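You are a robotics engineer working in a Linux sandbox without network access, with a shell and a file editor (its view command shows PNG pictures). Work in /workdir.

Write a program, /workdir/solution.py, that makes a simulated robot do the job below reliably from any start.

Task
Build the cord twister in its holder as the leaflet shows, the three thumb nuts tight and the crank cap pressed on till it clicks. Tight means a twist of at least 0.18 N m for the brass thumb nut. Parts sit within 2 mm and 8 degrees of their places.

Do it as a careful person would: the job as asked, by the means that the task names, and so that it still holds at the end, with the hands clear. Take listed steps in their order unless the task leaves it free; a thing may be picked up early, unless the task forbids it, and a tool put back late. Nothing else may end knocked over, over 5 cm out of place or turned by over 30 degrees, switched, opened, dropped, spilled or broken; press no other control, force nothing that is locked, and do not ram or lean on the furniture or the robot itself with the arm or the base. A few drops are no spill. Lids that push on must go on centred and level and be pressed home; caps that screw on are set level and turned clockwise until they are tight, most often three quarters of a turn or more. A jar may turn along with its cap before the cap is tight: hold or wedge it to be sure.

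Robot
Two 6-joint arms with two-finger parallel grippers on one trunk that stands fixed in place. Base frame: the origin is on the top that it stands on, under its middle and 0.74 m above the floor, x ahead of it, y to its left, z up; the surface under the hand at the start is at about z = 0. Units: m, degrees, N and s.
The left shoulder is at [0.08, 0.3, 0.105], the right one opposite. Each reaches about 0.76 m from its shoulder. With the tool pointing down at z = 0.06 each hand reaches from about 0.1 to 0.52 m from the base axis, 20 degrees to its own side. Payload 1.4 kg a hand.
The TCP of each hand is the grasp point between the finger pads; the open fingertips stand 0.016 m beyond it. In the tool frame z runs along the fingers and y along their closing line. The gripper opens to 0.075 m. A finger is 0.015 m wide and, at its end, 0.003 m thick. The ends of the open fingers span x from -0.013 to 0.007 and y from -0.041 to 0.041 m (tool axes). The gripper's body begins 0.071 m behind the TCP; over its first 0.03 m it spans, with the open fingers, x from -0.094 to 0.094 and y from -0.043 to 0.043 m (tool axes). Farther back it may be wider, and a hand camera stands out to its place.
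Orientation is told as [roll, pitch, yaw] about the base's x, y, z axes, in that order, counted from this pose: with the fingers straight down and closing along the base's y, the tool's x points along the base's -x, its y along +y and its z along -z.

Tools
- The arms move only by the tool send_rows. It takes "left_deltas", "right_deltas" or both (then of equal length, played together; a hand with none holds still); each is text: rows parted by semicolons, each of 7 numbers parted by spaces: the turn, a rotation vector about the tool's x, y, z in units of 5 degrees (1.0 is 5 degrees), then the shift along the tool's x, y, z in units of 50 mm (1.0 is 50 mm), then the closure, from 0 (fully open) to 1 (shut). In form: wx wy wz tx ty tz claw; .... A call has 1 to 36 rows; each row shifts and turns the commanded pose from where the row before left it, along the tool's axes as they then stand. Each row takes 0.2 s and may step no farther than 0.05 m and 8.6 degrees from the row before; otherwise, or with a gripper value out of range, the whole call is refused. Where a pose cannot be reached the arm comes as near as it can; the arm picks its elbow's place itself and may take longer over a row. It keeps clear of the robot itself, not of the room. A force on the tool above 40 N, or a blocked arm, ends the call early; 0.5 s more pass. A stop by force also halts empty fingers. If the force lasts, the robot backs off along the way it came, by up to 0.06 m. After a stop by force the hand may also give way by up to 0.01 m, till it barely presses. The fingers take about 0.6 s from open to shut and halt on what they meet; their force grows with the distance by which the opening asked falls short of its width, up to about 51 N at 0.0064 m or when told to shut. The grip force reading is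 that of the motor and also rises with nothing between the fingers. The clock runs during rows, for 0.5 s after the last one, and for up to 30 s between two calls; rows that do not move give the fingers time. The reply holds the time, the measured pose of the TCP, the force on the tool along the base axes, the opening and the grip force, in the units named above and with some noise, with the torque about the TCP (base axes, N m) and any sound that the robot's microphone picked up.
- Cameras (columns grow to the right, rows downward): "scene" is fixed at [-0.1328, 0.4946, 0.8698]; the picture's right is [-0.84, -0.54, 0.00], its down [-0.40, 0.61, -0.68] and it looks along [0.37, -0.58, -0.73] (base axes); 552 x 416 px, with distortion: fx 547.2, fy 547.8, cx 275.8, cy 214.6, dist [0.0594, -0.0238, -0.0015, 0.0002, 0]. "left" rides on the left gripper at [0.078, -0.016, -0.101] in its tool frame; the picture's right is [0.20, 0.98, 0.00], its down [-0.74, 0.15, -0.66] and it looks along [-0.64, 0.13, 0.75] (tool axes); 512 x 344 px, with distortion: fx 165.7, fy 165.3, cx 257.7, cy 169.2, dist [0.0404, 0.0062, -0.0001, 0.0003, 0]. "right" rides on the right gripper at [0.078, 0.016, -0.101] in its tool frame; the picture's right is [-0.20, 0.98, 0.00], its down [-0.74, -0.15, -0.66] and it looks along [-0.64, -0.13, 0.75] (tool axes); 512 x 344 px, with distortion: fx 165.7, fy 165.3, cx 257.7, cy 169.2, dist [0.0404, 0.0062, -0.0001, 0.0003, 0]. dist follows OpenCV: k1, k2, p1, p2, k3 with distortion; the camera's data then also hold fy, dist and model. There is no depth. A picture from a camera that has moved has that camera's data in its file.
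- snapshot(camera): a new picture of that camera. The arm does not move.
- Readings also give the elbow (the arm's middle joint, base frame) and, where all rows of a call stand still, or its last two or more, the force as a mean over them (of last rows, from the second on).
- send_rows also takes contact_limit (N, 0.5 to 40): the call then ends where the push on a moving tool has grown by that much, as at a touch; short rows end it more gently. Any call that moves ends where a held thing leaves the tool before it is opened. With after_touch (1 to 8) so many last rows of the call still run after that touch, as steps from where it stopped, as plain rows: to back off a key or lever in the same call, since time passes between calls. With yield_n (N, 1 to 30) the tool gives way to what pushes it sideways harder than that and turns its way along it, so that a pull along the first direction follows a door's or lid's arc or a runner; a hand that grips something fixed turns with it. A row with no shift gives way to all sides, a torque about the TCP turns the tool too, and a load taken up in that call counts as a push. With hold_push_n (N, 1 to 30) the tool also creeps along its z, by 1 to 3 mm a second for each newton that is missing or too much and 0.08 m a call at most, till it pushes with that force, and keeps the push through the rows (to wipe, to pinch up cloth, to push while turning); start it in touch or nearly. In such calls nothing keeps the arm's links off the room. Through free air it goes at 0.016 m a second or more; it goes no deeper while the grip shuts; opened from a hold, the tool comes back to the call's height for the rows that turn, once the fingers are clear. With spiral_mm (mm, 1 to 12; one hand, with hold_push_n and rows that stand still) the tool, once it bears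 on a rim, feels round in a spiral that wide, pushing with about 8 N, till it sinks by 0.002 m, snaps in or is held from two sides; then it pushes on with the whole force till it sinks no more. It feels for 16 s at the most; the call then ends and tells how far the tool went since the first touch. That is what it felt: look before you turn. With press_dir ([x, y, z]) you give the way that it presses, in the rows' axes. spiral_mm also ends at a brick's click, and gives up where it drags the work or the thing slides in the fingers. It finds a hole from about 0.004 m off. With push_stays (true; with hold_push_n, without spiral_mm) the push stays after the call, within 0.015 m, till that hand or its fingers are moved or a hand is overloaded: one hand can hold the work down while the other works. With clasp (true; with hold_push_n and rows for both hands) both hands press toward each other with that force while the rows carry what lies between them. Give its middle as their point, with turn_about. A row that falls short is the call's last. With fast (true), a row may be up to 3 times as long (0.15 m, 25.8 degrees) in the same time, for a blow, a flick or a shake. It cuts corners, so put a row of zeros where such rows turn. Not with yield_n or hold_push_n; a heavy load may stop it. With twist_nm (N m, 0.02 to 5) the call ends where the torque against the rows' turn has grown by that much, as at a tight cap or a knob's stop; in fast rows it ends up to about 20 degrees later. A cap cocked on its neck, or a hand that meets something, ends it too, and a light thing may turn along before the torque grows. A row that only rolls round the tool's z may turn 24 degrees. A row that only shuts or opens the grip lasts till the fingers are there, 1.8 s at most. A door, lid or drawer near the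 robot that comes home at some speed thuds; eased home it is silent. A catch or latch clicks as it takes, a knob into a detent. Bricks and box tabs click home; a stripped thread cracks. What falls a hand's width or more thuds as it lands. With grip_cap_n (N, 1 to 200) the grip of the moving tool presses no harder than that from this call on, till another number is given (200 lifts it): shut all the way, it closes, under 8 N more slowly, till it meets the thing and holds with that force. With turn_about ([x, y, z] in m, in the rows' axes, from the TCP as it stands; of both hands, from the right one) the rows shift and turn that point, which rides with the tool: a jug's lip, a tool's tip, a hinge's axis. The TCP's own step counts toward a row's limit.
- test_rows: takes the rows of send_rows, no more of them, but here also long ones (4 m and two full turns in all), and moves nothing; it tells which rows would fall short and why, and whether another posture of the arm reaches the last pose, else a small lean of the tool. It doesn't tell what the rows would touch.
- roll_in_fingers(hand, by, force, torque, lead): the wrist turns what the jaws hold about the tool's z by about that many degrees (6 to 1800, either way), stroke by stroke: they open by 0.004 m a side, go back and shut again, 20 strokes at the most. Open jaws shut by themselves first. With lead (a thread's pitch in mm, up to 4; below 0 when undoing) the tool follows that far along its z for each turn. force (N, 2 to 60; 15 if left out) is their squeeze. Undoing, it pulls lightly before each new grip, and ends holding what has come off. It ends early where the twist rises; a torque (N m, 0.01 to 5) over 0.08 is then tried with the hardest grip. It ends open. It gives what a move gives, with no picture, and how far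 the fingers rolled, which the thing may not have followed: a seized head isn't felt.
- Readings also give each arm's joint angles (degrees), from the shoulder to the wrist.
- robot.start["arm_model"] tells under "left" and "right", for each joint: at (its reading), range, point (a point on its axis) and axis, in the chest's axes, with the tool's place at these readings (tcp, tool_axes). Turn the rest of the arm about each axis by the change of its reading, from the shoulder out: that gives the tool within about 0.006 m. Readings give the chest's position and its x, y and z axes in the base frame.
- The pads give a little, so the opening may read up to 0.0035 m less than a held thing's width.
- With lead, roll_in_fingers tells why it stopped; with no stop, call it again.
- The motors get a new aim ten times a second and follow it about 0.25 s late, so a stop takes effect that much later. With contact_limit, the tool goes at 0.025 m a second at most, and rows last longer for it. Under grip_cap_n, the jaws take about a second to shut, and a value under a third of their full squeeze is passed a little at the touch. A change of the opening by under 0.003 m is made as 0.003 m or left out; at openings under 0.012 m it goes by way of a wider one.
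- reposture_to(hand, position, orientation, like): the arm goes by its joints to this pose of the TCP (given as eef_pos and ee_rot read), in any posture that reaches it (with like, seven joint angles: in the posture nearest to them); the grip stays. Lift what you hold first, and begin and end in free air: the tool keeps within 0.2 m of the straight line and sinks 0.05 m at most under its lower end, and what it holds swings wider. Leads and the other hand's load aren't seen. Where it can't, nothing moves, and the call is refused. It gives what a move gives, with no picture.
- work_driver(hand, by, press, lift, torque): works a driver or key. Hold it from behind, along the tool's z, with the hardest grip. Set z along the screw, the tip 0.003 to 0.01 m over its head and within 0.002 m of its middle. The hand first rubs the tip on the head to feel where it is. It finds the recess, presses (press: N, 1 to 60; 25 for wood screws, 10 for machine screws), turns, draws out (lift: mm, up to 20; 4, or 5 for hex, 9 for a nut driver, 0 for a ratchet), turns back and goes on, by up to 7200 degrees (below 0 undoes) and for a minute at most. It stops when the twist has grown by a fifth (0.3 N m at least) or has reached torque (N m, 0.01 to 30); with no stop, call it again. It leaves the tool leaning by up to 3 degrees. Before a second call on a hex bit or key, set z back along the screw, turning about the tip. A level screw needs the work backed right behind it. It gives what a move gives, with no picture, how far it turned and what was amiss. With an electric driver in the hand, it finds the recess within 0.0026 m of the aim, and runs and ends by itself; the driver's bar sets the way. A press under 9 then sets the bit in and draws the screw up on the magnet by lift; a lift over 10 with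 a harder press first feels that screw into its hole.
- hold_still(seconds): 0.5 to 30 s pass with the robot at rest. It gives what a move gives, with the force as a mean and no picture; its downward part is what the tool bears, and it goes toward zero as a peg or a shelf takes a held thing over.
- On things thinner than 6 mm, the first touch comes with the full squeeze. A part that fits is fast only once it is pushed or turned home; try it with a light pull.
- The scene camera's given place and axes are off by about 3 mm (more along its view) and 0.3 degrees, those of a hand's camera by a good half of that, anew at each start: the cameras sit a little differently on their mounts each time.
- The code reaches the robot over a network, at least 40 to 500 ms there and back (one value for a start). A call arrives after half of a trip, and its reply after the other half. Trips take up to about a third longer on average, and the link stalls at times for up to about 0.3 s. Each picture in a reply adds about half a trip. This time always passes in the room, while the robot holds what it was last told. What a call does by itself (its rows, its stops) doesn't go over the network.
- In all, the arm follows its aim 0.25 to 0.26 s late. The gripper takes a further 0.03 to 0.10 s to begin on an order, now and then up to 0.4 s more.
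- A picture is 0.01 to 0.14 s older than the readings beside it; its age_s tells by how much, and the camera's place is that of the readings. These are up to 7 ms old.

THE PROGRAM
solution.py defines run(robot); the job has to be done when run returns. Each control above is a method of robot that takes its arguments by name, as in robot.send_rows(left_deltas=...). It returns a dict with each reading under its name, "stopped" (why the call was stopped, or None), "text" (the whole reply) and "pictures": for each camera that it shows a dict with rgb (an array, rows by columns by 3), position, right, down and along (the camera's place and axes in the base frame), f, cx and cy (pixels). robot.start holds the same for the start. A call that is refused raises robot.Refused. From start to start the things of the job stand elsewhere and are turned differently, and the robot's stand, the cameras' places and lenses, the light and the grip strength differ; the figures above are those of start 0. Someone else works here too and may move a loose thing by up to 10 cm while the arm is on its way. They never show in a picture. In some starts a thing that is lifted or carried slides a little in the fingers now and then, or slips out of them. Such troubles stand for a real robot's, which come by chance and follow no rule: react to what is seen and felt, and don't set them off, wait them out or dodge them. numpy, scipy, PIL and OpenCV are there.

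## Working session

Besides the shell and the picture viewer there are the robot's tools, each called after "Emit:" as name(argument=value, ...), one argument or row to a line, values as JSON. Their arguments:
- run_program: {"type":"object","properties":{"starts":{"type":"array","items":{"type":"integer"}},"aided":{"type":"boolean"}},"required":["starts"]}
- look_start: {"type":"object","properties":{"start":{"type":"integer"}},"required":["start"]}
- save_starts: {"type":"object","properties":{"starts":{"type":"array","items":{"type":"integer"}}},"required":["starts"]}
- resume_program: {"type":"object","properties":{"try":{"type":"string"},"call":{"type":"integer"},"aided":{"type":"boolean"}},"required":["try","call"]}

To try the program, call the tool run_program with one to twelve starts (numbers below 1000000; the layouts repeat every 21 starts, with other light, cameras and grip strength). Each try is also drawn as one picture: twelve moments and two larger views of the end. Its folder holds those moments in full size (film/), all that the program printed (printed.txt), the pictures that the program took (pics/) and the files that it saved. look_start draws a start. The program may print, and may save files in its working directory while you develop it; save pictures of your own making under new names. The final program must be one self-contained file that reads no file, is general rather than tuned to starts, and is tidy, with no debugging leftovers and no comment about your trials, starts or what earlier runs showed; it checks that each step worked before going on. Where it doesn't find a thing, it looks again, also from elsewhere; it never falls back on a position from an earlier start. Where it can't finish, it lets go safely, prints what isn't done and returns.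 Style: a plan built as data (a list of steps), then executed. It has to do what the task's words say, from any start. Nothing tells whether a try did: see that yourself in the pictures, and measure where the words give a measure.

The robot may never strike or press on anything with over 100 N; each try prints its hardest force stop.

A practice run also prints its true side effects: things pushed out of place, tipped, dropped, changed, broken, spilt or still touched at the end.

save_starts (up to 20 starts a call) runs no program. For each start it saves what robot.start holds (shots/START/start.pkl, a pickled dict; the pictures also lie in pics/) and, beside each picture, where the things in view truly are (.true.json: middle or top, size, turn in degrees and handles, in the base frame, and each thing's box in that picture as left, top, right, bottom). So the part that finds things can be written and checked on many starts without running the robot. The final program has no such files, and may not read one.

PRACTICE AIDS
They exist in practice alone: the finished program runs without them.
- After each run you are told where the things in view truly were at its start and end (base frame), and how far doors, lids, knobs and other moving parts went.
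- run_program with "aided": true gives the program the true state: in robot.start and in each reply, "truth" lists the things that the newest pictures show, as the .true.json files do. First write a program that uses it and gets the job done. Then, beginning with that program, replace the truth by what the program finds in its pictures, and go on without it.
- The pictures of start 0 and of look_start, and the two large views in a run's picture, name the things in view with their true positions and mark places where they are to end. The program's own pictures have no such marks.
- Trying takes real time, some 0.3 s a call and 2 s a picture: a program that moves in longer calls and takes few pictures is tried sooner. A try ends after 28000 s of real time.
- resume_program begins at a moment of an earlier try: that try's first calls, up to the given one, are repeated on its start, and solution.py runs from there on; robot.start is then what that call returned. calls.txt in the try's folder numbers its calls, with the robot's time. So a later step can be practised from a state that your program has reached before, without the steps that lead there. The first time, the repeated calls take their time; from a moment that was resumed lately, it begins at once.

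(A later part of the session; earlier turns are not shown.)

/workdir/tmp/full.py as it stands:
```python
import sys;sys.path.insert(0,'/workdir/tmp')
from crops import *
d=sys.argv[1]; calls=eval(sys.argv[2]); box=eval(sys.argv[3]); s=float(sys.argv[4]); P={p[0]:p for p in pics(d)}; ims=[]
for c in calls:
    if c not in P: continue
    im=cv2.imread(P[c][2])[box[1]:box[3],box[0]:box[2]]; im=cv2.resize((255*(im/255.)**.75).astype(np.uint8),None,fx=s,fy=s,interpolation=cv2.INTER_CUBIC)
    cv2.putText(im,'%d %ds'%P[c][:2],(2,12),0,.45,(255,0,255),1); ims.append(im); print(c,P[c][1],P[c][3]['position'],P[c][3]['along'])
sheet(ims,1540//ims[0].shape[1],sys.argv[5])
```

```bash
cd /workdir; cat src/n_work.py
```

```text
# ---------------------------------------------------------------- handling one part

PRESENT = 0.35
NUT_TURNS, MOST_TURNS = 6.2, 12
CRANK_PLAY = 5 * DEG
TIGHT = 0.31  # as read: the twist asked for, the wrist's friction, and a margin


class Stuck(Trouble):
    """A held part did not go into its seat."""


def realigned(kind, old, new):
    """A part's new frame, spun like the old one if its spin cannot be seen."""
    if not kind.round:
        return new
    if new[:3, 2] @ old[:3, 2] < 0:
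        new = new @ pose(TOOL_DOWN, kind.height * UP)
    return pose(shortest_turn(old[:3, 2], new[:3, 2]) @ old[:3, :3], new[:3, 3])


class Handling:
    """One arm bringing one part to a goal frame. Heights and misses are in mm from that goal."""

    def __init__(self, bench, move):
        self.bench, self.move, self.arm, self.part, self.kind = bench, move, move.arm, move.part, move.part.kind
        self.hand, self.goal = move.hand, move.goal
        self.offset, self.doubt, self.retreat = np.zeros(3), np.eye(3), None

    @property
    def around(self):
        return self.bench.solids(self.part)

    @property
    def frame(self):
        """Where the held part is, by the joints and by what the last picture added to them."""
        return shifted(self.arm.tool, self.offset) @ inverse(self.hand)

    @property
    def holding(self):
        return self.arm.opening > min(self.move.grip.width / 3, 5) * MM

    @property
    def load(self):
        return Cloud(place(inverse(self.hand), self.kind.points))

    @property
    def spin(self):
        """How far the hand is turned from the goal; clockwise it may be over half a turn."""
        return wrap(yaw_of(self.frame) - yaw_of(self.goal) + 2) - 2

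    def tool_at(self, height, spin=0.0):
        return shifted(self.goal @ flat_pose(0, 0, spin) @ self.hand, height * MM * UP)

    def reach(self):
        arm, move = self.arm, self.move
        if arm.opening > move.opening + 2 * MM:
            arm.set_jaws(move.opening)
        before = shifted(move.start @ move.hand, move.way_in)
        self.bench.go(arm, arm.joints(before))
        if norm(difference(arm.tool, before)[:3]) > 4 * MM:
            arm.settle(before, 2.5 * MM, tries=2)
        if arm.opening < move.opening - 2 * MM:
            arm.set_jaws(move.opening)

    def grasp(self):
        """Goes to the part, makes sure that it is still there, and closes on it."""
        arm, kind, move, part, bench = self.arm, self.kind, self.move, self.part, self.bench
        self.reach()
        view = bench.look(arm)
        doubt = spread((2, 2, 0.3), (0.3, 0.3, 3) if abs(part.frame[2, 2]) > 0.999 else 1.5)
        frame = realigned(kind, move.start, fit_edges(kind, part.frame, [view], self.around, FINE, doubt)[0])
        if not (part.confirmed or part.seated) and colour_overlap(kind, frame[None], [view], self.around)[0] < PRESENT:
            found = bench.inspect(part)
            if found:
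                found.confirmed = norm(found.heart - part.heart) < 3 * MM
            raise Trouble(f"a {kind.name} was not seen where it had been")
        pick = frame @ move.hand
        self.retreat = shifted(pick, move.way_in)
        arm.glide(shifted(pick, 0.25 * move.way_in), 12 * MM)
        arm.settle(pick)
        arm.set_jaws(0, grip_cap_n=200)
        if not -5.5 * MM < arm.opening - move.grip.width * MM < MM:
            raise Trouble(f"the fingers missed a {kind.name}")
        held = inverse(arm.tool) @ frame
        held[:3, :3] = shortest_turn(held[:3, 2], held[:3, 2] * (1, 0, 1)) @ held[:3, :3]
        held[1, 3] -= place(held, np.array([move.grip.x, 0, np.mean(move.grip.z)]) * MM)[1]
        self.hand = inverse(held)

    def take(self):
        self.grasp()
        self.part.seated = self.arm.clicked = False
        self.arm.glide(shifted(self.arm.tool, self.move.way_up), 6 * MM)
        self.arm.held, self.retreat = self.part, None

    def sight(self):
        """A picture from the hand, tied to the paddle if that is in its holder."""
        arm, bench = self.arm, self.bench
        view = bench.look(arm)
        if bench.paddle.seated:
            marks = [part for part in bench.parts if part.seated and part.kind in (COVER, SPACER) and part is not self.part]
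            register(view, bench.origin, marks, np.r_[self.around, self.kind.solids(self.frame)])
            self.offset = (view.pose @ inverse(arm.mount))[:3, 3] - arm.tool[:3, 3]
        return view

    def miss(self, look=True):
        if look:
            self.sight()
        return (self.frame[:3, 3] - self.goal[:3, 3]) / MM

    def measure(self):
        """Finds how the part sits in the fingers; it may have slid there."""
        kind, view, tool = self.kind, self.sight(), shifted(self.arm.tool, self.offset)
        axes, upright = np.kron(np.eye(2), tool[:3, :3]), spread((0, 0, 1.5), (0, 0, 0 if kind.round else 1.5))
        start = turned_to_holes(self.frame, [view], self.around) if kind is COVER else self.frame
        firm, slid = (fit_edges(kind, start, [view], self.around, tolerances, axes @ spread((play, 0.6, play), (0.7, 2.8, 0.7)) @ axes.T + upright)
                      for play, tolerances in ((1, FINE), (4, (6, 4) + FINE)))
        frame, _, doubt = slid if slid[1] > firm[1] + 0.12 else firm
        frame = realigned(kind, self.frame, frame)
        lever = np.c_[np.eye(3), np.cross(np.eye(3), frame[:3, 3] - place(frame, kind.heart)).T] / MM
        self.hand, self.doubt = inverse(frame) @ tool, lever @ doubt @ lever.T
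        return view

    def measure_from_aside(self):
        """Finds with the other hand's camera how the paddle has drooped in the fingers, which hide it from their own."""
        arm, bench, tool = self.arm, self.bench, self.arm.tool
        self.part.frame = frame = self.frame
        views = bench.look_around(place(frame, np.array([32, 0, DECK]) * MM), 0.16, (25, 50), (15, 40), (20, 60))
        bench.park(bench.other(arm))
        for view in views:
            view.arm_solids = np.array(hand_solids(tool, arm.opening, arm.sign))
        if len(views) > 1:
            guesses = [turned_about(frame, tool[:3, 3], droop * DEG * frame[:3, 1]) for droop in (-5, 0, 5, 10, 15, 20)]
            fits = [fit_edges(PADDLE, guess, views, self.around, (6, 6, 4) + FINE, spread(8, 6)) for guess in guesses]
            self.hand = inverse(max(fits, key=lambda fit: fit[1])[0]) @ tool

    def carry(self, rise, strict=True):
        """Brings the part over its goal and measures it there."""
        arm = self.arm
        self.bench.go(arm, arm.joints(self.tool_at(rise)), self.load)
        if not self.holding:
            raise Trouble(f"a {self.kind.name} has left the fingers")
        self.measure()
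        if strict and arm.clearance(np.nan_to_num(arm.joints(self.tool_at(0))), self.around)[0] < -1.5 * MM:
            raise Trouble(f"a {self.kind.name} has slid too far in the fingers")
        arm.trim = 0.8 * (arm.true_pose(arm.told_joints(arm.command))[:3, 3] - arm.tool[:3, 3]) - self.offset

    def hold_aside(self):
        """Holds the part level and high on the arm's own side."""
        arm, draw = self.arm, self.bench.random.uniform
        frames = pose(axis_turn(2, draw(-2, 2, 600)), arm.foot + draw((0.1, -0.35, 0.03), (0.4, 0.35, 0.15), (600, 3)))
        q = arm.joints(frames[arm.sign * (self.goal[1, 3] - frames[:, 1, 3]) > 0.34] @ self.hand)
        q = q[arm.slack(q) > 8 * DEG]
        q = q[arm.clearance(q, self.bench.obstacles(arm), load=self.load) > 25 * MM]
        if not len(q):
            raise Trouble(f"there is no room to hold the {self.kind.name}")
        self.bench.go(arm, q[arm.effort(q).argmin()], self.load)
        self.part.frame = self.frame

    def hover(self, *heights, look=True):
        """Comes down over the goal in steps, making up for the joints' sag and friction at each."""
        for height in heights:
            self.arm.glide(self.tool_at(height), 4 * MM, rest=1)
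            self.arm.trim = self.arm.trim - 0.7 * (self.miss(look) - height * UP) * MM

    def aim(self, height, force=0.0, spin=0.0, aside=(0, 0, 0)):
        return self.arm.aim(shifted(self.tool_at(height, spin), np.multiply(aside, MM)), -force * UP, inverse(self.hand)[:3, 3])

    def press(self, height, force=0.0):
        goal = self.aim(height, force)
        self.arm.move([*between(self.arm.command, goal, 2.5 * MM), goal, goal])

    def arc(self, start, end, height, force, step):
        """The poses that turn the hand about the goal's axis."""
        return [self.aim(height, force, spin) for spin in np.linspace(start, end, 1 + max(1, math.ceil(abs(end - start) / step)))[1:]]

    def sweep(self, start, end, height, force=0.0, step=3 * DEG):
        self.arm.move(self.arc(start, end, height, force, step))

    def stir(self, height, force, size):
        """Rubs the part round on what it has met."""
        ring = [self.aim(height, force, size * DEG * math.sin(1.5 * angle), size * heading(angle)) for angle in np.arange(17) * math.pi / 4]
        self.arm.move([*between(self.arm.command, ring[0], 2.5 * MM), *ring[1:], *[self.aim(height, force)] * 2])

    def feel_in(self, mouth, taps=20, reach=0.9):
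        """Taps the part on the mouth of its seat, each time where it most likely fits, until it sinks in."""
        arm, random = self.arm, self.bench.random
        self.hover(mouth + 8, mouth + 5)
        errors = random.multivariate_normal(np.zeros(3), 1.5 * self.doubt + 0.3 * np.eye(3), 3000)
        weights = np.ones(len(errors))
        for tap in range(taps):
            weights /= weights.sum()
            choices = -errors[random.choice(len(errors), 150, p=weights), :2]
            gaps = choices[:, None] + errors[:, :2]
            aim = np.r_[choices[(np.exp(-dot(gaps, gaps) / 2) @ weights).argmax()], -weights @ errors[:, 2]]
            rows = [self.aim(mouth + height, force, aside=aim) for height, force in
                    ((5, 0), (5, 0), (3.2, 0), (1.6, 0), (0, 0), (-0.6, 0.8), (-1.2, 1.6), (-1.8, 2.5), (-1.8, 2.5))]
            arm.move([*between(arm.command, rows[0], 4 * MM), *rows[1:]])
            miss = self.miss() - mouth * UP
            if miss[2] < aim[2] - 2.5:
                arm.move([self.aim(mouth - depth, 2, aside=(*miss[:2], aim[2])) for depth in (3.5, 5, 6.5, 6.5, 6.5)])
                miss = self.miss(False) - mouth * UP
                if miss[2] < aim[2] - 5:
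                    self.hand = inverse(self.goal) @ shifted(self.tool_at(0), np.r_[miss[:2], aim[2]] * MM)
                    return
            if abs(miss[2] - aim[2]) > 2.5:
                errors = errors * 1.2 - (miss[2] - aim[2]) * UP
            weights *= 1 - 0.85 * ramp(norm((errors + miss)[:, :2]), reach + 0.4, reach - 0.4)
            weights *= (np.exp(-(errors[:, 2] + miss[2]) ** 2) + 0.02) ** (0.2 if tap else 1)
            arm.trim = arm.trim + 0.5 * (aim - miss) * (1, 1, 0) * MM
        raise Stuck(f"a {self.kind.name} did not find its seat")

    def lower(self, end=0.0, force=2.0, step=10.0, steer=0.0):
        """Lowers the part in steps to a height and presses it there, stirring it wherever it sticks."""
        start = self.miss(False)[2]
        for height in np.linspace(start, end, 2 + int(max(start - end, 0) / step))[1:]:
            last = height == end
            self.press(height, force * last)
            for stirs in range(4):
                miss = self.miss(steer > 0 or last)
                self.arm.trim = self.arm.trim - steer * miss * (1, 1, 0) * MM
                if miss[2] < height + (2.5 if last and not stirs else 4):
                    break
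                if stirs == 3:
                    raise Stuck(f"a {self.kind.name} stuck {miss[2]:.0f} mm over its seat")
                self.stir(height, force + stirs, 1 + stirs)

    def withdraw(self, rise):
        if norm(self.miss(False)[:2]) < 20 and self.miss(False)[2] < rise:
            self.arm.glide(shifted(self.arm.tool, (rise - self.miss(False)[2]) * MM * UP), 3 * MM)

    def release(self):
        arm, tool = self.arm, self.arm.tool
        arm.trim = np.zeros(3)
        arm.glide(tool)
        arm.set_jaws(self.move.grip.width * MM + LET_GO)
        arm.held, self.part.frame, self.retreat = None, self.goal, shifted(tool, self.move.way_out)
        arm.glide(self.retreat)
        self.retreat = None

    def confirm(self):
        """Checks by sight that the released part is at its goal."""
        self.hand = inverse(self.goal) @ shifted(self.arm.tool, self.offset)
        view = self.sight()
        frame = fit_edges(self.kind, self.goal, [view], self.around, FINE, spread((0.3, 0.3, 3), 0.5))[0]
        if abs(frame[2, 3] - self.goal[2, 3]) > 4 * MM or colour_overlap(self.kind, frame[None], [view], self.around)[0] < PRESENT:
            raise Trouble(f"a {self.kind.name} was not seen in its seat")
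        self.part.seated = True

    def lay_down(self):
        """Puts the held part on the free spot that is its goal, and sees how it has come to lie."""
        self.carry(RELAY_RISE / MM, False)
        self.hover(6, look=False)
        room = self.arm.clearance(np.nan_to_num(self.arm.joints(self.tool_at(0))), self.around)[0]
        self.arm.glide(self.tool_at(max(-0.5, -room / MM)), 3 * MM, rest=1)
        self.release()
        part, view = self.part, self.bench.look(self.arm)
        frame = fit_edges(self.kind, self.goal, [view], self.around, (4,) + FINE, spread((4, 4, 0.5), (3, 3, 8)))[0]
        found = appraised(self.kind, realigned(self.kind, self.goal, frame), [view], self.around, FINE, spread(0.5, 1))
        part.frame, part.confirmed = realigned(self.kind, self.goal, found.frame), False
        part.inspected = found.score > SURE and norm(part.heart - place(self.goal, self.kind.heart)) < 5 * MM
        part.score = found.score if part.inspected else LIKELY

    def abandon(self):
        """Empties the hand after a trouble, and leaves the part to be looked at again."""
        arm, part, bench = self.arm, self.part, self.bench
        bench.failed_grasps.append(self.move.start @ self.move.hand)
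        if arm.held:
            arm.set_jaws(0)
        if arm.held and self.kind is CAP and arm.clicked:
            self.release()
        elif arm.held and self.holding:
            self.withdraw(60 if self.kind in (SPACER, COVER, PINION) else 30)
            frames = np.concatenate([like_frames(self.kind, frame, 2) for frame in bench.resting_places(part, (0,))])
            holds = Holds(arm, self.kind, frames, self.around, RELAY_RISE, choices=(self.hand[None], np.array([self.move.grip]), np.zeros(1)))
            holds.costs += 4 * (0 not in self.kind.rests) * (frames[:, 2, 2] > 0.99)
            move = best_move(part, [holds], [holds])
            self.goal = move.goal if move else self.move.start
            self.move = replace(self.move, way_out=move.way_out if move else self.move.way_in)
            self.lay_down()
        elif arm.held:
            arm.held, part.frame = None, self.goal if norm(self.miss(False)[:2]) < 10 else at_rest(self.kind, self.frame, self.around)
            arm.glide(shifted(arm.tool, 10 * MM * UP))
        elif self.retreat is not None:
            arm.set_jaws(max(self.move.opening, arm.opening + LET_GO))
            retreat, self.retreat, arm.trim = pose(arm.tool[:3, :3], self.retreat[:3, 3]), None, np.zeros(3)
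            arm.glide(retreat)
        if not part.seated:
            part.score, part.inspected, part.confirmed = LIKELY, False, False

    # how each kind of part is brought home

    def slip_in(self, seat):
        self.feel_in(seat.mouth)
        self.lower(force=seat.force)

    def slide_in(self, seat):
        """Sets the paddle down nose first, and rocks it up to the holder's front lips and then its handle down into the fork."""
        arm, level = self.arm, self.goal
        nose, (ahead, left) = np.array([34, 0, 50]) * MM, level[:3, :2].T

        def frame(tip, back, aside=0.0, swing=0.0):
            tipped = turned_about(level @ flat_pose(0, 0, swing * DEG), place(level, nose), tip * DEG * left)
            return shifted(tipped, (aside * left - back * ahead) * MM)

        def aim(onward, down, bearing, *stance):
            return arm.aim(frame(*stance) @ self.hand, onward * ahead - down * UP, place(inverse(self.hand), nose * (bearing, 1, 1)))

        self.goal = frame(5.5, 7)
        try:
            self.hover(15, 9, 4, look=False)
        finally:
            self.goal = level
        waves, shares = np.sin(np.arange(1, 37) * math.pi / 6), np.minimum(np.arange(1, 37) / 12, 1)
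        arm.move([aim(0, 2 * share, 1, 5.5, 7, 4 * wave * share) for wave, share in zip(waves[:24], shares)])
        for force in (3, 4.5, 6):
            arm.move([aim(force * share, 1.5, 1, 5.5, 7 - 7 * share, 3 * wave) for wave, share in zip(waves[:24], shares)])
            arm.move([aim(force - 0.5, 3, 1 - 2 * share, 5.5 - 5.5 * share, 0, 0, (3 + force) * wave) for wave, share in zip(waves, shares)])
            arm.move([aim(1, 3, -1, 0, 0, 0, 3 * wave) for wave in waves[:12]] + [aim(0, 2, -1, 0, 0)] * 2)
            if norm(self.miss(False)[:2]) > 10:
                break
            if arm.tool[2, 3] < self.tool_at(2.2)[2, 3]:
                return
        raise Stuck("the paddle did not sink into its holder")

    def steer_down(self, seat):
        self.hover(seat.mouth + 10, seat.mouth + 7, seat.mouth + 4)
        self.lower(force=seat.force, step=3.5, steer=0.4)

    def mesh_in(self, seat):
        """Turns the drive gear's teeth to the gaps of the pinions', and tries round about that until it sinks."""
        view, goal = self.sight(), self.goal
        wanted = 7.5 * DEG - self.bench.pinion_phase / 2 + yaw_of(self.bench.origin)
        spin = wrap(wanted - yaw_of(goal) - tooth_phase(DRIVE, self.frame, [view], self.around)[0], 15 * DEG)
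        for tried, offset in enumerate((0, -2, 2, 0, -4, 4, -1, 1, -6, 6)):
            self.goal = shifted(goal @ flat_pose(0, 0, spin + offset * DEG), min(tried, 2) * 0.6 * MM * heading(2.4 * tried))
            self.hover(*(seat.mouth + np.array([14, 10, 6.5, 3])))
            self.press(seat.mouth - 1, 1.5)
            if self.miss()[2] > seat.mouth - 3:
                self.stir(seat.mouth - 1, 2.5, 1.5)
            if self.miss(False)[2] < seat.mouth - 3:
                return self.lower(force=seat.force)
        raise Stuck("the drive gear did not mesh")

    def turn_in(self, seat):
        """Sets the crank on the shaft and turns it to and fro until it drops on the square."""
        arm = self.arm
        self.feel_in(seat.mouth)
        self.lower(11, 2)

        def cost(end):
            tools = np.array([self.tool_at(6, spin) for spin in np.linspace(0, end, 8)])
            return (awkwardness(arm, tools) + tightness(arm.clearance(np.nan_to_num(arm.joints(tools)), self.around) + MM)).max()

        end = min((seat.sweep * DEG, -seat.sweep * DEG), key=cost)
        if cost(end) == np.inf:
            raise Trouble("there is no room to turn the crank")
        height, spin = self.miss(False)[2], 0.0
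        for stage in np.abs((np.arange(1, 31) + 5) % 10 - 5):
            if self.miss(False)[2] < 7:
                break
            self.sweep(spin, end * stage / 5, height, 3)
            spin = end * stage / 5
        self.sweep(spin, -2 * CRANK_PLAY, self.miss(False)[2], 1, 4 * DEG)
        self.sweep(-2 * CRANK_PLAY, CRANK_PLAY, self.miss(False)[2], 1)
        self.lower(force=seat.force)

    def click_on(self, seat):
        try:
            self.feel_in(seat.mouth, 25, 0.6)
            self.lower(1.5, 3)
        except Stuck:
            if not self.arm.clicked:
                raise
        for force in (6, 9, 13, 17, 21):
            self.press(0, force)
            if self.arm.clicked:
                return self.press(0, force + 2)
        raise Stuck("the cap did not click")

    def screw_down(self, stroke):
        """Runs a nut down its stud with a light grip, then turns it with a firm one until it is found tight twice running."""
        arm, part = self.arm, self.part
        self.reach()
        self.sight()
        self.retreat, arm.trim = self.tool_at(20), arm.trim - self.offset
        self.hover(20, 8, 3, 0, look=False)
        tight = 0
        while tight < 2:
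            if part.turns > MOST_TURNS:
                raise Unfinished("a thumb nut did not get tight")
            left = (NUT_TURNS - part.turns) * 2 * math.pi
            with self.gripping(14 if left > 20 * DEG else 46):
                if left > 20 * DEG:
                    part.turns += min(stroke, left) / (2 * math.pi)
                    arm.move(self.arc(0, -min(stroke, left), 0, 1, 21 * DEG), fast=True)
                else:
                    part.turns += 0.25
                    tight = tight + 1 if self.tighten(min(stroke, 75 * DEG) if tight else stroke) else 0
        self.release()

    @contextlib.contextmanager
    def gripping(self, squeeze):
        """Lets go of a nut, turns the hand back and grips the nut in the middle of the fingers, to turn it about its own axis."""
        arm, across = self.arm, self.tool_at(0)[:3, 1]
        for _ in range(4):
            back = [arm.told_pose(arm.q), NUT_OPENING, *self.arc(self.spin, 0, 0, 0, 21 * DEG)]
            arm.move([*back, self.aim(0), self.aim(0), 0.0], fast=True, grip_cap_n=squeeze)
            miss = self.miss(False) * MM
            miss -= across * (miss @ across)
            arm.trim = arm.trim - 0.6 * miss
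            if norm(miss) < 3 * MM:
                break
        if norm(miss) > 5 * MM or not 20 * MM < arm.opening < 30 * MM:
            raise Trouble("the fingers missed a thumb nut")
        trim, arm.trim, self.hand = arm.trim, -self.offset, inverse(self.goal) @ shifted(self.tool_at(0), miss)
        yield
        arm.trim, self.hand = trim, self.move.hand

    def tighten(self, stroke):
        """Turns a nut on with a grip that slips before the thread would strip. Tells whether it was tight."""
        twists, spin = [], 0.0
        while spin < stroke - 4 * DEG and norm(self.miss(False)) < 7:
            spin += (8 if len(twists) > 3 and max(twists[-3:]) < TIGHT / 2 else 4) * DEG
            self.arm.move([self.aim(0, 0, -min(spin, stroke))] * 2)
            twists.append(self.arm.twist)
            if sum(twist > TIGHT for twist in twists[-6:]) >= 3:
                return True
        return False
```

```bash
cd /workdir; cat dev/fake.py; cat tmp/t155.py; diff tmp/src_c14/n_work.py src/n_work.py
```

```text
"dry runs without physics or pictures: python dev/fake.py BENCH[,BENCH..] seed drop_prob [v]"
import sys;sys.path.insert(0,'/workdir/dev')
from full import *
import types
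class Fake:
    class Refused(Exception): pass
    def __init__(s,b,seed,drop,verbose):
        s.start=b.start; s.rng=np.random.default_rng(seed); s.drop=drop; s.t=0; s.n=0; s.v=verbose; s.b=b; s.notes=[]
        s.true=[Part(PADDLE,b.origin.copy())]+true_parts(b.truth,b.M); s.fixed=b.room+b.supports; s.home=b.origin.copy()
        s.S={a.side:dict(a=a,cmd=a.told_pose(a.parked),op=.075,held=None,cap=200,fuse=None) for a in b.arms}
    def log(s,*a):
        if s.v or a[0] in('TROUBLE','HIT','DROP','FAILED','SHOVE'): print('%4d %5.0f'%(s.n,s.t),*a,flush=True)
    def solids(s,*wo): return np.array(sum((p.solids for p in s.true if p not in wo and not any(p is x['held'] for x in s.S.values())),s.fixed))
    def near(s,kind,p,r):
        c=[t for t in s.true if t.kind is kind and norm(t.heart-p)<r]; return min(c,key=lambda t:norm(t.heart-p)) if c else None
    def fall(s,p):
        for k in range(300):
            if p.kind is PADDLE: R=axis_turn(2,s.rng.normal(0,.2))@p.frame[:3,:3]
            else: R=axis_turn(2,s.rng.uniform(0,7))@(axis_turn(0,90*DEG*s.rng.choice((0,0,1,-1))) if p.kind is CRANK else axis_turn(1,s.rng.choice(p.kind.rests)*DEG))
            xy=p.heart*(1,1,0)+s.rng.normal(0,.025+k*.0003,3)*(1,1,0); F=pose(R,xy-R@p.kind.heart); S=s.solids(p)
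            top=.2-min(first_hits(S,xy+.2*UP,(xy-.8*UP)[None]).min(),.2) if s.rng.random()<.9 else .01*(signed_distance(S,xy+.005*UP).min()<0)
            F[2,3]+=top-place(F,p.kind.points)[:,2].min(); P=place(F,p.kind.points)
            if signed_distance(S,P).min()>-.5*MM and signed_distance(S,P[P[:,2]<top+MM]).min(1).max()<1.5*MM and xy[0]>.03 and top<.105: p.frame=F; return
    def send_rows(s,fast=False,grip_cap_n=None,**kw):
        (key,text),=kw.items(); side=key[:-7]; X=s.S[side]; a=X['a']; rows=np.array([r.split() for r in text.split(';')],float); s.n+=1; s.t+=.7; stopped=None; extra=''
        assert len(rows)<=36 and np.isfinite(rows).all() and norm(rows[:,:3]).max()*5<(25.8 if fast else 8.6) and norm(rows[:,3:6]).max()<1.001 and 0<=rows[:,6].min()<=rows[:,6].max()<=1
        X['cap']=grip_cap_n or X['cap']; Q=[]
        for v in rows:
            s.t+=.2; c=X['cmd']@pose(turn(v[:3]*ROW_TURN),v[3:6]*ROW_SHIFT); q=a.told_joints(c)
            if not a.slack(q)>-3*DEG: extra='out of reach'; s.log('TROUBLE','reach',q/DEG); break
            X['cmd']=c; tool=a.true_pose(q); want=(1-v[6])*.075
            if X['held']: X['held'].frame=tool@X['rel']
            if X['held'] and want>X['op']:
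                p=X['held']; X['held']=None; X['fuse']=None
                for seat in SEATS+(PADDLE_SEAT,):
                    F=min(seat.frames(s.home),key=lambda F:norm(difference(F,p.frame)))
                    if seat.kind is p.kind and norm((F-realigned(p.kind,F,p.frame))[:3,3]*(1,1,.4))<6*MM: p.frame=shifted(F,-5.5*MM*UP*(X['cap']<60 and p.kind is NUT)); break
                else:
                    if tilt_of(p.frame)>.02 or p.frame[2,3]<.05: p.frame=at_rest(p.kind,p.frame,s.solids(p))
            if not X['held'] and want<X['op'] and want==0:
                line=place(tool,np.array([[x,y,z] for y in np.arange(-X['op']/2,X['op']/2,.0005) for x in(-.005,0,.005) for z in(0,.005,.010,.014)]))
                for p in sorted(s.true,key=lambda p:-(signed_distance(p.solids,line).min(1)<0).sum()):
                    y=place(inverse(tool),line[signed_distance(p.solids,line).min(1)<0])[:,1]
                    if len(y): X.update(held=p,rel=inverse(tool)@p.frame,op=np.ptp(y)-.001,from_=p.heart,fuse=s.rng.uniform(.04,.25) if s.rng.random()<s.drop else None); break
            if not X['held']: X['op']=want
            Q.append(q)
            if X['held'] and X['fuse'] and norm(X['held'].heart-X['from_'])>X['fuse']:
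                p=X['held']; X.update(held=None,op=0,fuse=None); s.fall(p); s.log('DROP',desc(p)); stopped='stopped: the held thing left the tool'; break
        if X['held'] and X['held'].kind is CAP and X['held'].frame[2,3]<.123: extra+='\nheard: snap'
        if Q and len(rows)>1:
            S=s.solids(); room=a.clearance(np.array(Q),S,X['op'])
            if room.min()<-2.5*MM and not(X['held'] and len(rows)<20 and X['held'].heart[2]>.045):
                if X['op']==0 and not X['held']:
                    tip=place(tool,(0,0,.016)); p=min(s.true[1:],key=lambda p:norm(p.heart-tip)); way=unit((tool[:3,3]-a.true_pose(Q[0])[:3,3])*(1,1,0))
                    if norm((tool-a.true_pose(Q[0]))[:2,3])>.008 and norm(p.heart-tip)<.07: p.frame=at_rest(p.kind,shifted(p.frame,((tip-p.heart)@way+(p.kind.lead.span+4)*MM)*way),s.solids(p))
                else: s.log('HIT',side,'%.1f'%(room.min()/MM),len(rows),X['held'] and sn(X['held'].kind),loc(tool[:3,3]))
        c=X['cmd']; eu=Rotation.from_matrix(c[:3,:3]@TOOL_DOWN).as_euler('xyz',degrees=True)
        return {'stopped':stopped,'text':extra,side+'_eef_pos':c[:3,3],side+'_ee_rot':eu,side+'_opening':X['op'],side+'_ft_torque':[0,0,.45 if X['cap']==46 else .06],side+'_finger_force':50}
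W={}
def patch():
    def look(arm):
        W['r'].n+=1; v=View.__new__(View); v.arm=arm; v.q=arm.q; v.pose=arm.camera(arm.q); return v
    Arm.look=look; aim0=Arm.aim
    Arm.aim=lambda s,tool,push=(0,0,0),point=(0,0,0):(aim0(s,tool,push,point),aim0(s,shifted(tool,np.clip(push,-1.2,0)*MM)))[1]
    ti=Handling.turn_in; me=Handling.mesh_in
    def mesh(s,seat): s.hover(20,12); s.lower(force=3)
    object.__setattr__(DRIVE_SEAT,'method',mesh)
    def fe(kind,frame,views,solids,tol,doubt=None):
        t=W['r'].near(kind,place(frame,kind.heart),.012); return (t.frame.copy() if t else frame),.8*bool(t),spread(.4,.5)
    sol.turned_to_holes=lambda F,*a:F; sol.fit_edges=fe; sol.register=lambda *a:None; sol.tooth_phase=lambda *a:(0.,1.)
    sol.colour_overlap=lambda kind,F,*a:np.array([.9*bool(W['r'].near(kind,place(F[0],kind.heart),.004))])
    sol.appraised=lambda kind,F,*a:Part(kind,*fe(kind,F,0,0,0)[:2]); sol.find_paddle=lambda *a:(W['r'].true[0].frame.copy(),1)
    def ident(colour,p,views,solids):
        c=[t for t in W['r'].true if t.kind.lead.colour==colour and norm(t.heart-p)<.025]
        if not c or not views: return Part([k for k in KINDS if k.lead.colour==colour][0],pose(position=p),0)
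        t=min(c,key=lambda t:norm(t.heart-p)); return Part(t.kind,t.frame.copy(),.8)
    sol.identify=ident
    def search(b,views):
        r=W['r']
        for t in r.true[1:]:
            if t.kind in b.missing() and sum(angle_between(t.heart-v.eye,v.pose[:3,2])<.9 and norm(t.heart-v.eye)<.4 and in_sight(r.solids(t),v.eye,t.heart[None],.002)[0] for v in views)>1: b.admit(Part(t.kind,t.frame.copy(),.8))
    Bench.search=search
    def mv(m): return m and '%s %s c%.1f g%s o%d to %s t%d'%(desc(m.part),m.arm.side,m.cost,m.grip.width,m.opening/MM,loc(m.goal[:3,3]),tilt_of(m.goal)/DEG)
    def pl(s,o,x,t,*a):
        W['r'].log('PLAN',mv(o[0]) or 'NONE '+desc(s.part),'direct' if o[1] else 'relay','%.0fs'%t); W['r'].notes.append(sn(s.kind)[:2]+('%.0f'%o[0].cost+'r'*(not o[1]) if o[0] else 'X'))
    hook(Planner,'towards',pl)
    hook(Planner,'shove',lambda s,o,x,t:W['r'].log('SHOVE',desc(s.part),o and (o[0].side,o[2]/MM),'%.0fs'%t))
    hook(Handling,'hold_aside',lambda s,o,x,t:W['r'].notes.append('LIFT'+s.arm.side[0]))
    hook(Handling,'screw_down',lambda s,o,x,t,a:W['r'].notes.append('%s%d'%(s.arm.side[0],a/DEG+.5)))
    sol.print=lambda *a:W['r'].log('TROUBLE',*a)
def dry(n,seed=0,drop=0,v=False):
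    b=undump('/workdir/tmp/bench_%s.pkl'%n,views=False); b.__class__=Job; b.handling=b.lifted=None; b.pinion_phase=0; b.last_try=(None,None); G['job']=b; r=W['r']=Fake(b,seed,drop,v); t0=time.process_time()
    for a in b.arms: a.robot=r; a.read=a.command
    b.parts=[b.paddle]+[Part(t.kind,t.frame.copy(),.8) for t in r.true[1:]]; ok=True
    for step in PLAN[2:]:
        r.log('STEP',step.name)
        try: carry_out(b,step)
        except Exception as e: ok=False; r.log('FAILED',step.name,e if isinstance(e,Unfinished) else traceback.format_exc()[-900:]); save(dict(job=types.SimpleNamespace(),true=r.true),'/workdir/tmp/fake_last.pkl'); b.give_up(); break
    print('==',n,seed,ok,len(r.true)-1,'t%d cpu%d'%(r.t,time.process_time()-t0),*r.notes,flush=True); return b,r
if __name__=='__main__':
    patch()
    for n in sys.argv[1].split(','): dry(n,int(sys.argv[2]),float(sys.argv[3]),len(sys.argv)>4)
import sys;sys.path.insert(0,'/workdir/dev')
from off2 import *
rng=np.random.default_rng(0); C=pose(position=(-.02,0,.055))
for n in sys.argv[1].split(','):
    b=undump('/workdir/tmp/bench_%s.pkl'%n); T=b.origin
    for holder in b.arms:
        tool=T@pose(axis_turn(1,7.5*DEG*0)@TOOL_DOWN,(-.084,0,.061)); H=np.array(hand_solids(tool,.03,holder.sign)); S=b.solids(b.paddle); V=[]
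        for v in b.views:
            if v.arm is holder: continue
            v.pose=v.arm.camera(v.q); v.arm_solids=H; P=place(T,PADDLE.outline(place(inverse(T),v.eye))[0])
            share=(v.shows(v.project(P))&(v.local(P)[:,2]>.03)&in_sight(v.blocks(S),v.eye,P,1.5*MM)).mean(); d=norm(v.eye-place(T,(0,0,.059)))
            if share>.3 and d<.32: V.append((abs(d-.18),share,v))
        V=sorted(V,key=lambda x:x[0])[:3]; out=[]
        if len(V)<2: continue
        for droop in (0,8,17):
            F=shifted(turned_about(T,tool[:3,3],-droop*DEG*T[:3,1]),rng.normal(0,(5,1.5,5))*MM*(droop>0))
            R=[fit_edges(PADDLE,turned_about(F,tool[:3,3],d*DEG*F[:3,1]),[v[2] for v in V],S,(6,6,4)+FINE,spread(8,6)) for d in (-5,0,5,10,15,20)]
            G,e,_=max(R,key=lambda r:r[1]); out.append('%.2f/%.2f %s'%(e,min(r[1] for r in R),np.round(difference(T@C,G@C)/U6,1)))
        print(n,holder.side[0],[int(100*v[1]) for v in V],*out)
125a126,138
>     def measure_from_aside(self):
>         """Finds with the other hand's camera how the paddle has drooped in the fingers, which hide it from their own."""
>         arm, bench, tool = self.arm, self.bench, self.arm.tool
>         self.part.frame = frame = self.frame
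>         views = bench.look_around(place(frame, np.array([32, 0, DECK]) * MM), 0.16, (25, 50), (15, 40), (20, 60))
>         bench.park(bench.other(arm))
>         for view in views:
>             view.arm_solids = np.array(hand_solids(tool, arm.opening, arm.sign))
>         if len(views) > 1:
>             guesses = [turned_about(frame, tool[:3, 3], droop * DEG * frame[:3, 1]) for droop in (-5, 0, 5, 10, 15, 20)]
>             fits = [fit_edges(PADDLE, guess, views, self.around, (6, 6, 4) + FINE, spread(8, 6)) for guess in guesses]
>             self.hand = inverse(max(fits, key=lambda fit: fit[1])[0]) @ tool
> 
308a322,323
>             if norm(self.miss(False)[:2]) > 10:
>                 break
```

```bash
cd /workdir; ls tmp/bench_*.pkl | tr '\n' ' '; nproc; sed -e 's|G,e,_=max(R,key=lambda r:r\[1\]); |G,e,_=max(R,key=lambda r:r[1]); e0=e\n            for _k in range(2): G,e,_=max([(G,e,0),fit_edges(PADDLE,G,[v[2] for v in V],S,(6,6,4)+FINE,spread(8,6))],key=lambda r:r[1])\n            |; s|min(r\[1\] for r in R)|e0|' tmp/t155.py > tmp/t156.py; cat tmp/t156.py | tail -6; grep -n "def fit_edges" -A45 src/*.py; head -20 dev/off2.py dev/full.py
```

```text
tmp/bench_10.pkl tmp/bench_11.pkl tmp/bench_12.pkl tmp/bench_13.pkl tmp/bench_14.pkl tmp/bench_2.pkl tmp/bench_25.pkl tmp/bench_27.pkl tmp/bench_3.pkl tmp/bench_32.pkl tmp/bench_33.pkl tmp/bench_36.pkl tmp/bench_37.pkl tmp/bench_38.pkl tmp/bench_39.pkl tmp/bench_40.pkl tmp/bench_41.pkl tmp/bench_42.pkl tmp/bench_43.pkl tmp/bench_44.pkl tmp/bench_45.pkl tmp/bench_47.pkl tmp/bench_49.pkl tmp/bench_50.pkl tmp/bench_51.pkl tmp/bench_52.pkl tmp/bench_9.pkl 2
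            F=shifted(turned_about(T,tool[:3,3],-droop*DEG*T[:3,1]),rng.normal(0,(5,1.5,5))*MM*(droop>0))
            R=[fit_edges(PADDLE,turned_about(F,tool[:3,3],d*DEG*F[:3,1]),[v[2] for v in V],S,(6,6,4)+FINE,spread(8,6)) for d in (-5,0,5,10,15,20)]
            G,e,_=max(R,key=lambda r:r[1]); e0=e
            for _k in range(2): G,e,_=max([(G,e,0),fit_edges(PADDLE,G,[v[2] for v in V],S,(6,6,4)+FINE,spread(8,6))],key=lambda r:r[1])
            out.append('%.2f/%.2f %s'%(e,e0,np.round(difference(T@C,G@C)/U6,1)))
        print(n,holder.side[0],[int(100*v[1]) for v in V],*out)
src/i_see.py:80:def fit_edges(kind, frame, views, solids, tolerances, doubt=spread(8, 25)):
src/i_see.py-81-    """Moves a part until its edges lie on those in the views.
src/i_see.py-82-
src/i_see.py-83-    Gives its frame, the share of its edges that were found, and the covariance of its heart's pose. Blur makes
src/i_see.py-84-    outlines swell or shrink a little, and several views never quite agree, so both are fitted too.
src/i_see.py-85-    """
src/i_see.py-86-    start = heart = frame @ pose(position=kind.heart)
src/i_see.py-87-    hold = np.diag(np.r_[np.full(7, 0.6 if kind.lead.teeth else 0.3), np.full(3 * len(views), 0.6 * MM if len(views) > 1 else 1e-6)] ** -2)
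src/i_see.py-88-    hold[:6, :6] = np.linalg.inv(doubt)
src/i_see.py-89-    shifts = np.zeros((len(views), 3))
src/i_see.py-90-    for tolerance in tolerances:
src/i_see.py-91-        firm, push, found = hold.copy(), hold @ np.r_[difference(start, heart), 0, -shifts.ravel()], np.array([0, 1e-9])
src/i_see.py-92-        for k, view in enumerate(views):
src/i_see.py-93-            seen_at = shifted(heart, shifts[k]) @ pose(position=-kind.heart)
src/i_see.py-94-            rows, misses, points, share = part_equations(kind, seen_at, view, solids, tolerance)
src/i_see.py-95-            own = np.kron(np.eye(len(views))[k], rows[:, :3])
src/i_see.py-96-            rows = np.c_[rows[:, :3], np.cross(points - heart[:3, 3], rows[:, :3]), rows[:, 3], own]
src/i_see.py-97-            firm, push, found = firm + rows.T @ rows, push + rows.T @ misses, found + share
src/i_see.py-98-        step = np.linalg.solve(firm, push)
src/i_see.py-99-        heart, shifts = nudged(heart, step[:6]), shifts + step[7:].reshape(-1, 3)
src/i_see.py-100-    return heart @ pose(position=-kind.heart), found[0] / found[1], np.linalg.inv(firm)[:6, :6]
src/i_see.py-101-
src/i_see.py-102-
src/i_see.py-103-def register(view, paddle, parts, solids):
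src/i_see.py-104-    """Corrects where a view was taken from by the edges of the paddle and of the parts on it."""
src/i_see.py-105-    told, hold = view.pose, np.linalg.inv(2 * view.arm.doubt(view.q))
src/i_see.py-106-    for tolerance in (2.5, 1.6, 1, 0.6, 0.5):
src/i_see.py-107-        equations = [paddle_equations(view, paddle, view.blocks(solids), tolerance)]
src/i_see.py-108-        for part in parts:
src/i_see.py-109-            rows, misses, points, _ = part_equations(part.kind, part.frame, view, solids, tolerance)
src/i_see.py-110-            equations.append((np.c_[-rows[:, :3], np.cross(rows[:, :3], points - view.eye)], misses))
src/i_see.py-111-        rows, misses = joined(equations)
src/i_see.py-112-        view.pose = nudged(view.pose, np.linalg.solve(hold + rows.T @ rows, hold @ difference(told, view.pose) + rows.T @ misses))
src/i_see.py-113-
src/i_see.py-114-
src/i_see.py-115-def colour_patch(view, middle, radius, colour, solids):
src/i_see.py-116-    """Points across the line of sight, how far each is hidden, and how much it has a colour that the rim has not."""
src/i_see.py-117-    steps = np.linspace(-1, 1, 21)
src/i_see.py-118-    across = np.stack(np.meshgrid(steps, steps, 0), -1).reshape(-1, 3)
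src/i_see.py-119-    points = middle + radius * across @ shortest_turn(UP, middle - view.eye).T
src/i_see.py-120-    pixels, cover = view.project(points), first_hits(view.blocks(solids), view.eye, points).min(1)
src/i_see.py-121-    seen = view.shows(pixels) & (norm(across) < 1.05) & (cover > 1 - radius / norm(middle - view.eye))
src/i_see.py-122-    like, rim = likeness(sample(view.rgb, pixels[seen]), view.white)[:, colour], norm(across[seen]) > 0.85
src/i_see.py-123-    if rim.sum() > 8:
src/i_see.py-124-        floor = np.median(like[rim])
src/i_see.py-125-        like = ramp((like - floor) / max(np.percentile(like, 92) - floor, 0.3), 0.2, 0.6)
==> dev/off2.py <==
"offline benches from saved surveys"
import sys,os,glob;sys.path.insert(0,'/workdir/dev')
import ld;sol=ld.load_src();from sol import *
from rec import *
np.set_printoptions(precision=2,suppress=True,linewidth=200)
U6=np.array([MM]*3+[DEG]*3)
NAMES=('brass bush','pinion spindle','spacer','drive gear','gear cover','twister crank','brass thumb nut','crank cap'); KIND=dict(zip(NAMES,(BUSH,PINION,SPACER,DRIVE,COVER,CRANK,NUT,CAP)))
def zoom(v,k,box=None,gamma=1):
    x0,y0,x1,y1=box or (0,0,*v.size)
    M=np.array([[k,0,-k*x0],[0,k,-k*y0]],float); im=cv2.warpAffine(v.rgb[...,::-1],M,(int((x1-x0)*k),int((y1-y0)*k)),flags=cv2.INTER_CUBIC)
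    if gamma!=1: im=(255*(im/255.)**gamma).astype(np.uint8)
    def dots(P,c=(0,255,0),r=0):
        for p in (v.project(P)-[x0,y0])*k: cv2.circle(im,(int(round(p[0])),int(round(p[1]))),r or int(im.shape[0]>300),c,-1)
    return im,dots
def around(v,p,size,out=300,gamma=1):
    c=v.project(p); h=size/2*v.focal[0]/v.local(p)[2]
    return zoom(v,(out+.01)/(2*h),(c[0]-h,c[1]-h,c[0]+h,c[1]+h),gamma)
def sheet(ims,n,path='/workdir/tmp/a.png'):
    ims=list(ims); ims+=[0*ims[0]]*(-len(ims)%n); cv2.imwrite(path,np.vstack([np.hstack(ims[i:i+n]) for i in range(0,len(ims),n)]))
def draw(v,kind,F,size=None,out=200,gamma=.7,more=()):

==> dev/full.py <==
"dev harness: runs the plan with logs and saved states"
import sys;sys.path.insert(0,'/workdir/dev')
from off2 import *
import io,functools,resource
np.set_printoptions(precision=1,suppress=True,linewidth=250)
KN={k.name:k for k in KINDS+(PADDLE,RACK,TRAY)}
class P(pickle.Pickler):
    def persistent_id(s,o):
        if isinstance(o,Kind): return o.name
        if isinstance(o,Rec): return 'robot'
        if isinstance(o,Seat): return 'seat%d'%[x is o for x in SEATS+(PADDLE_SEAT,)].index(True)
def save(o,path): P(open(path,'wb')).dump(o)
def restore(path,r=None):
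    class U(pickle.Unpickler):
        def persistent_load(s,n): return r if n=='robot' else (SEATS+(PADDLE_SEAT,))[int(n[4:])] if n.startswith('seat') else KN[n]
    return U(open(path,'rb')).load()
def slim(j,path,**more):
    V=j.views; j.views=[]; save(dict(job=j,**more),path); j.views=V
sn=lambda k:k.name.split()[-1] if k is not PINION and k is not DRIVE else k.name.split()[0]
ln=lambda T:np.degrees(np.arccos(-T[2,2]))
```

```bash
cd /workdir; (timeout 200 python3 tmp/t156.py 10,11,12,13,14,25 > tmp/o1.txt 2>&1 &) ; timeout 200 python3 tmp/t156.py 27,32,33,36,37,38 > tmp/o2.txt 2>&1; sleep 3; cat tmp/o1.txt tmp/o2.txt
```

```text
27 r [57, 31, 53] 0.42/0.42 [-0.1 -0.2  0.3  0.3 -0.2  0. ] 0.42/0.42 [-0.1 -0.2  0.3  0.3 -0.2  0. ] 0.42/0.42 [-0.1 -0.2  0.3  0.3 -0.2  0. ]
27 l [67, 33, 49] 0.43/0.43 [ 0.  -0.2 -0.2 -0.1 -0.3  0.2] 0.43/0.43 [ 0.  -0.2 -0.2 -0.1 -0.3  0.2] 0.43/0.43 [ 0.  -0.2 -0.2 -0.1 -0.3  0.2]
32 r [55, 52] 0.46/0.46 [-0.2 -0.   0.2  0.3 -0.8 -0. ] 0.46/0.46 [-0.3 -0.   0.3  0.3 -0.8 -0. ] 0.46/0.46 [-0.3 -0.   0.3  0.3 -0.8 -0. ]
32 l [33, 47, 51] 0.39/0.39 [ 0.1  0.2  0.2 -0.2 -0.1  0.1] 0.39/0.39 [ 0.1  0.2  0.2 -0.1 -0.1  0.1] 0.39/0.39 [ 0.   0.2  0.2 -0.2 -0.1  0.1]
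33 r [50, 32, 53] 0.42/0.42 [-0.3  0.1  0.2  0.2 -0.4 -0. ] 0.42/0.27 [-0.3  0.1  0.2  0.2 -0.4 -0. ] 0.42/0.42 [-0.3  0.1  0.3  0.2 -0.4 -0. ]
33 l [36, 54, 45] 0.44/0.44 [-0.1  0.2  0.2 -0.3 -0.   0.2] 0.43/0.34 [-0.1  0.2  0.1 -0.3 -0.   0.2] 0.43/0.43 [-0.1  0.2  0.1 -0.3 -0.   0.2]
36 r [53, 30, 57] 0.42/0.42 [ 0.4  0.1  0.3  0.1 -0.2  0. ] 0.42/0.42 [ 0.4  0.1  0.2  0.1 -0.2  0.1] 0.42/0.42 [ 0.4  0.1  0.2  0.  -0.2  0. ]
36 l [53, 53, 54] 0.45/0.45 [ 0.   0.4  0.1 -0.2 -0.1  0.1] 0.45/0.41 [ 0.   0.5  0.1 -0.2 -0.1  0.1] 0.45/0.45 [ 0.   0.4  0.1 -0.2 -0.1  0.1]
37 r [49, 46, 58] 0.45/0.45 [-0.   0.3  0.3  0.1 -0.1 -0. ] 0.45/0.44 [-0.   0.3  0.3  0.1 -0.1 -0.1] 0.44/0.44 [-0.   0.3  0.3  0.1 -0.1 -0. ]
37 l [35, 50, 43] 0.42/0.42 [ 0.1  0.5  0.2 -0.1 -0.   0.1] 0.42/0.42 [ 0.1  0.5  0.2 -0.1 -0.   0.1] 0.42/0.33 [ 0.1  0.5  0.2 -0.1 -0.   0.1]
38 r [54, 30, 54] 0.43/0.43 [-0.3 -0.5 -0.1  0.5 -0.7  0.1] 0.43/0.43 [-0.3 -0.5 -0.1  0.5 -0.7  0.1] 0.43/0.43 [-0.3 -0.5 -0.1  0.5 -0.6  0.1]
38 l [65, 33, 51] 0.43/0.43 [-0.2  0.2  0.2  0.1 -0.2  0.2] 0.43/0.43 [-0.2  0.2  0.1  0.1 -0.2  0.2] 0.43/0.43 [-0.2  0.2  0.2  0.1 -0.2  0.2]
```

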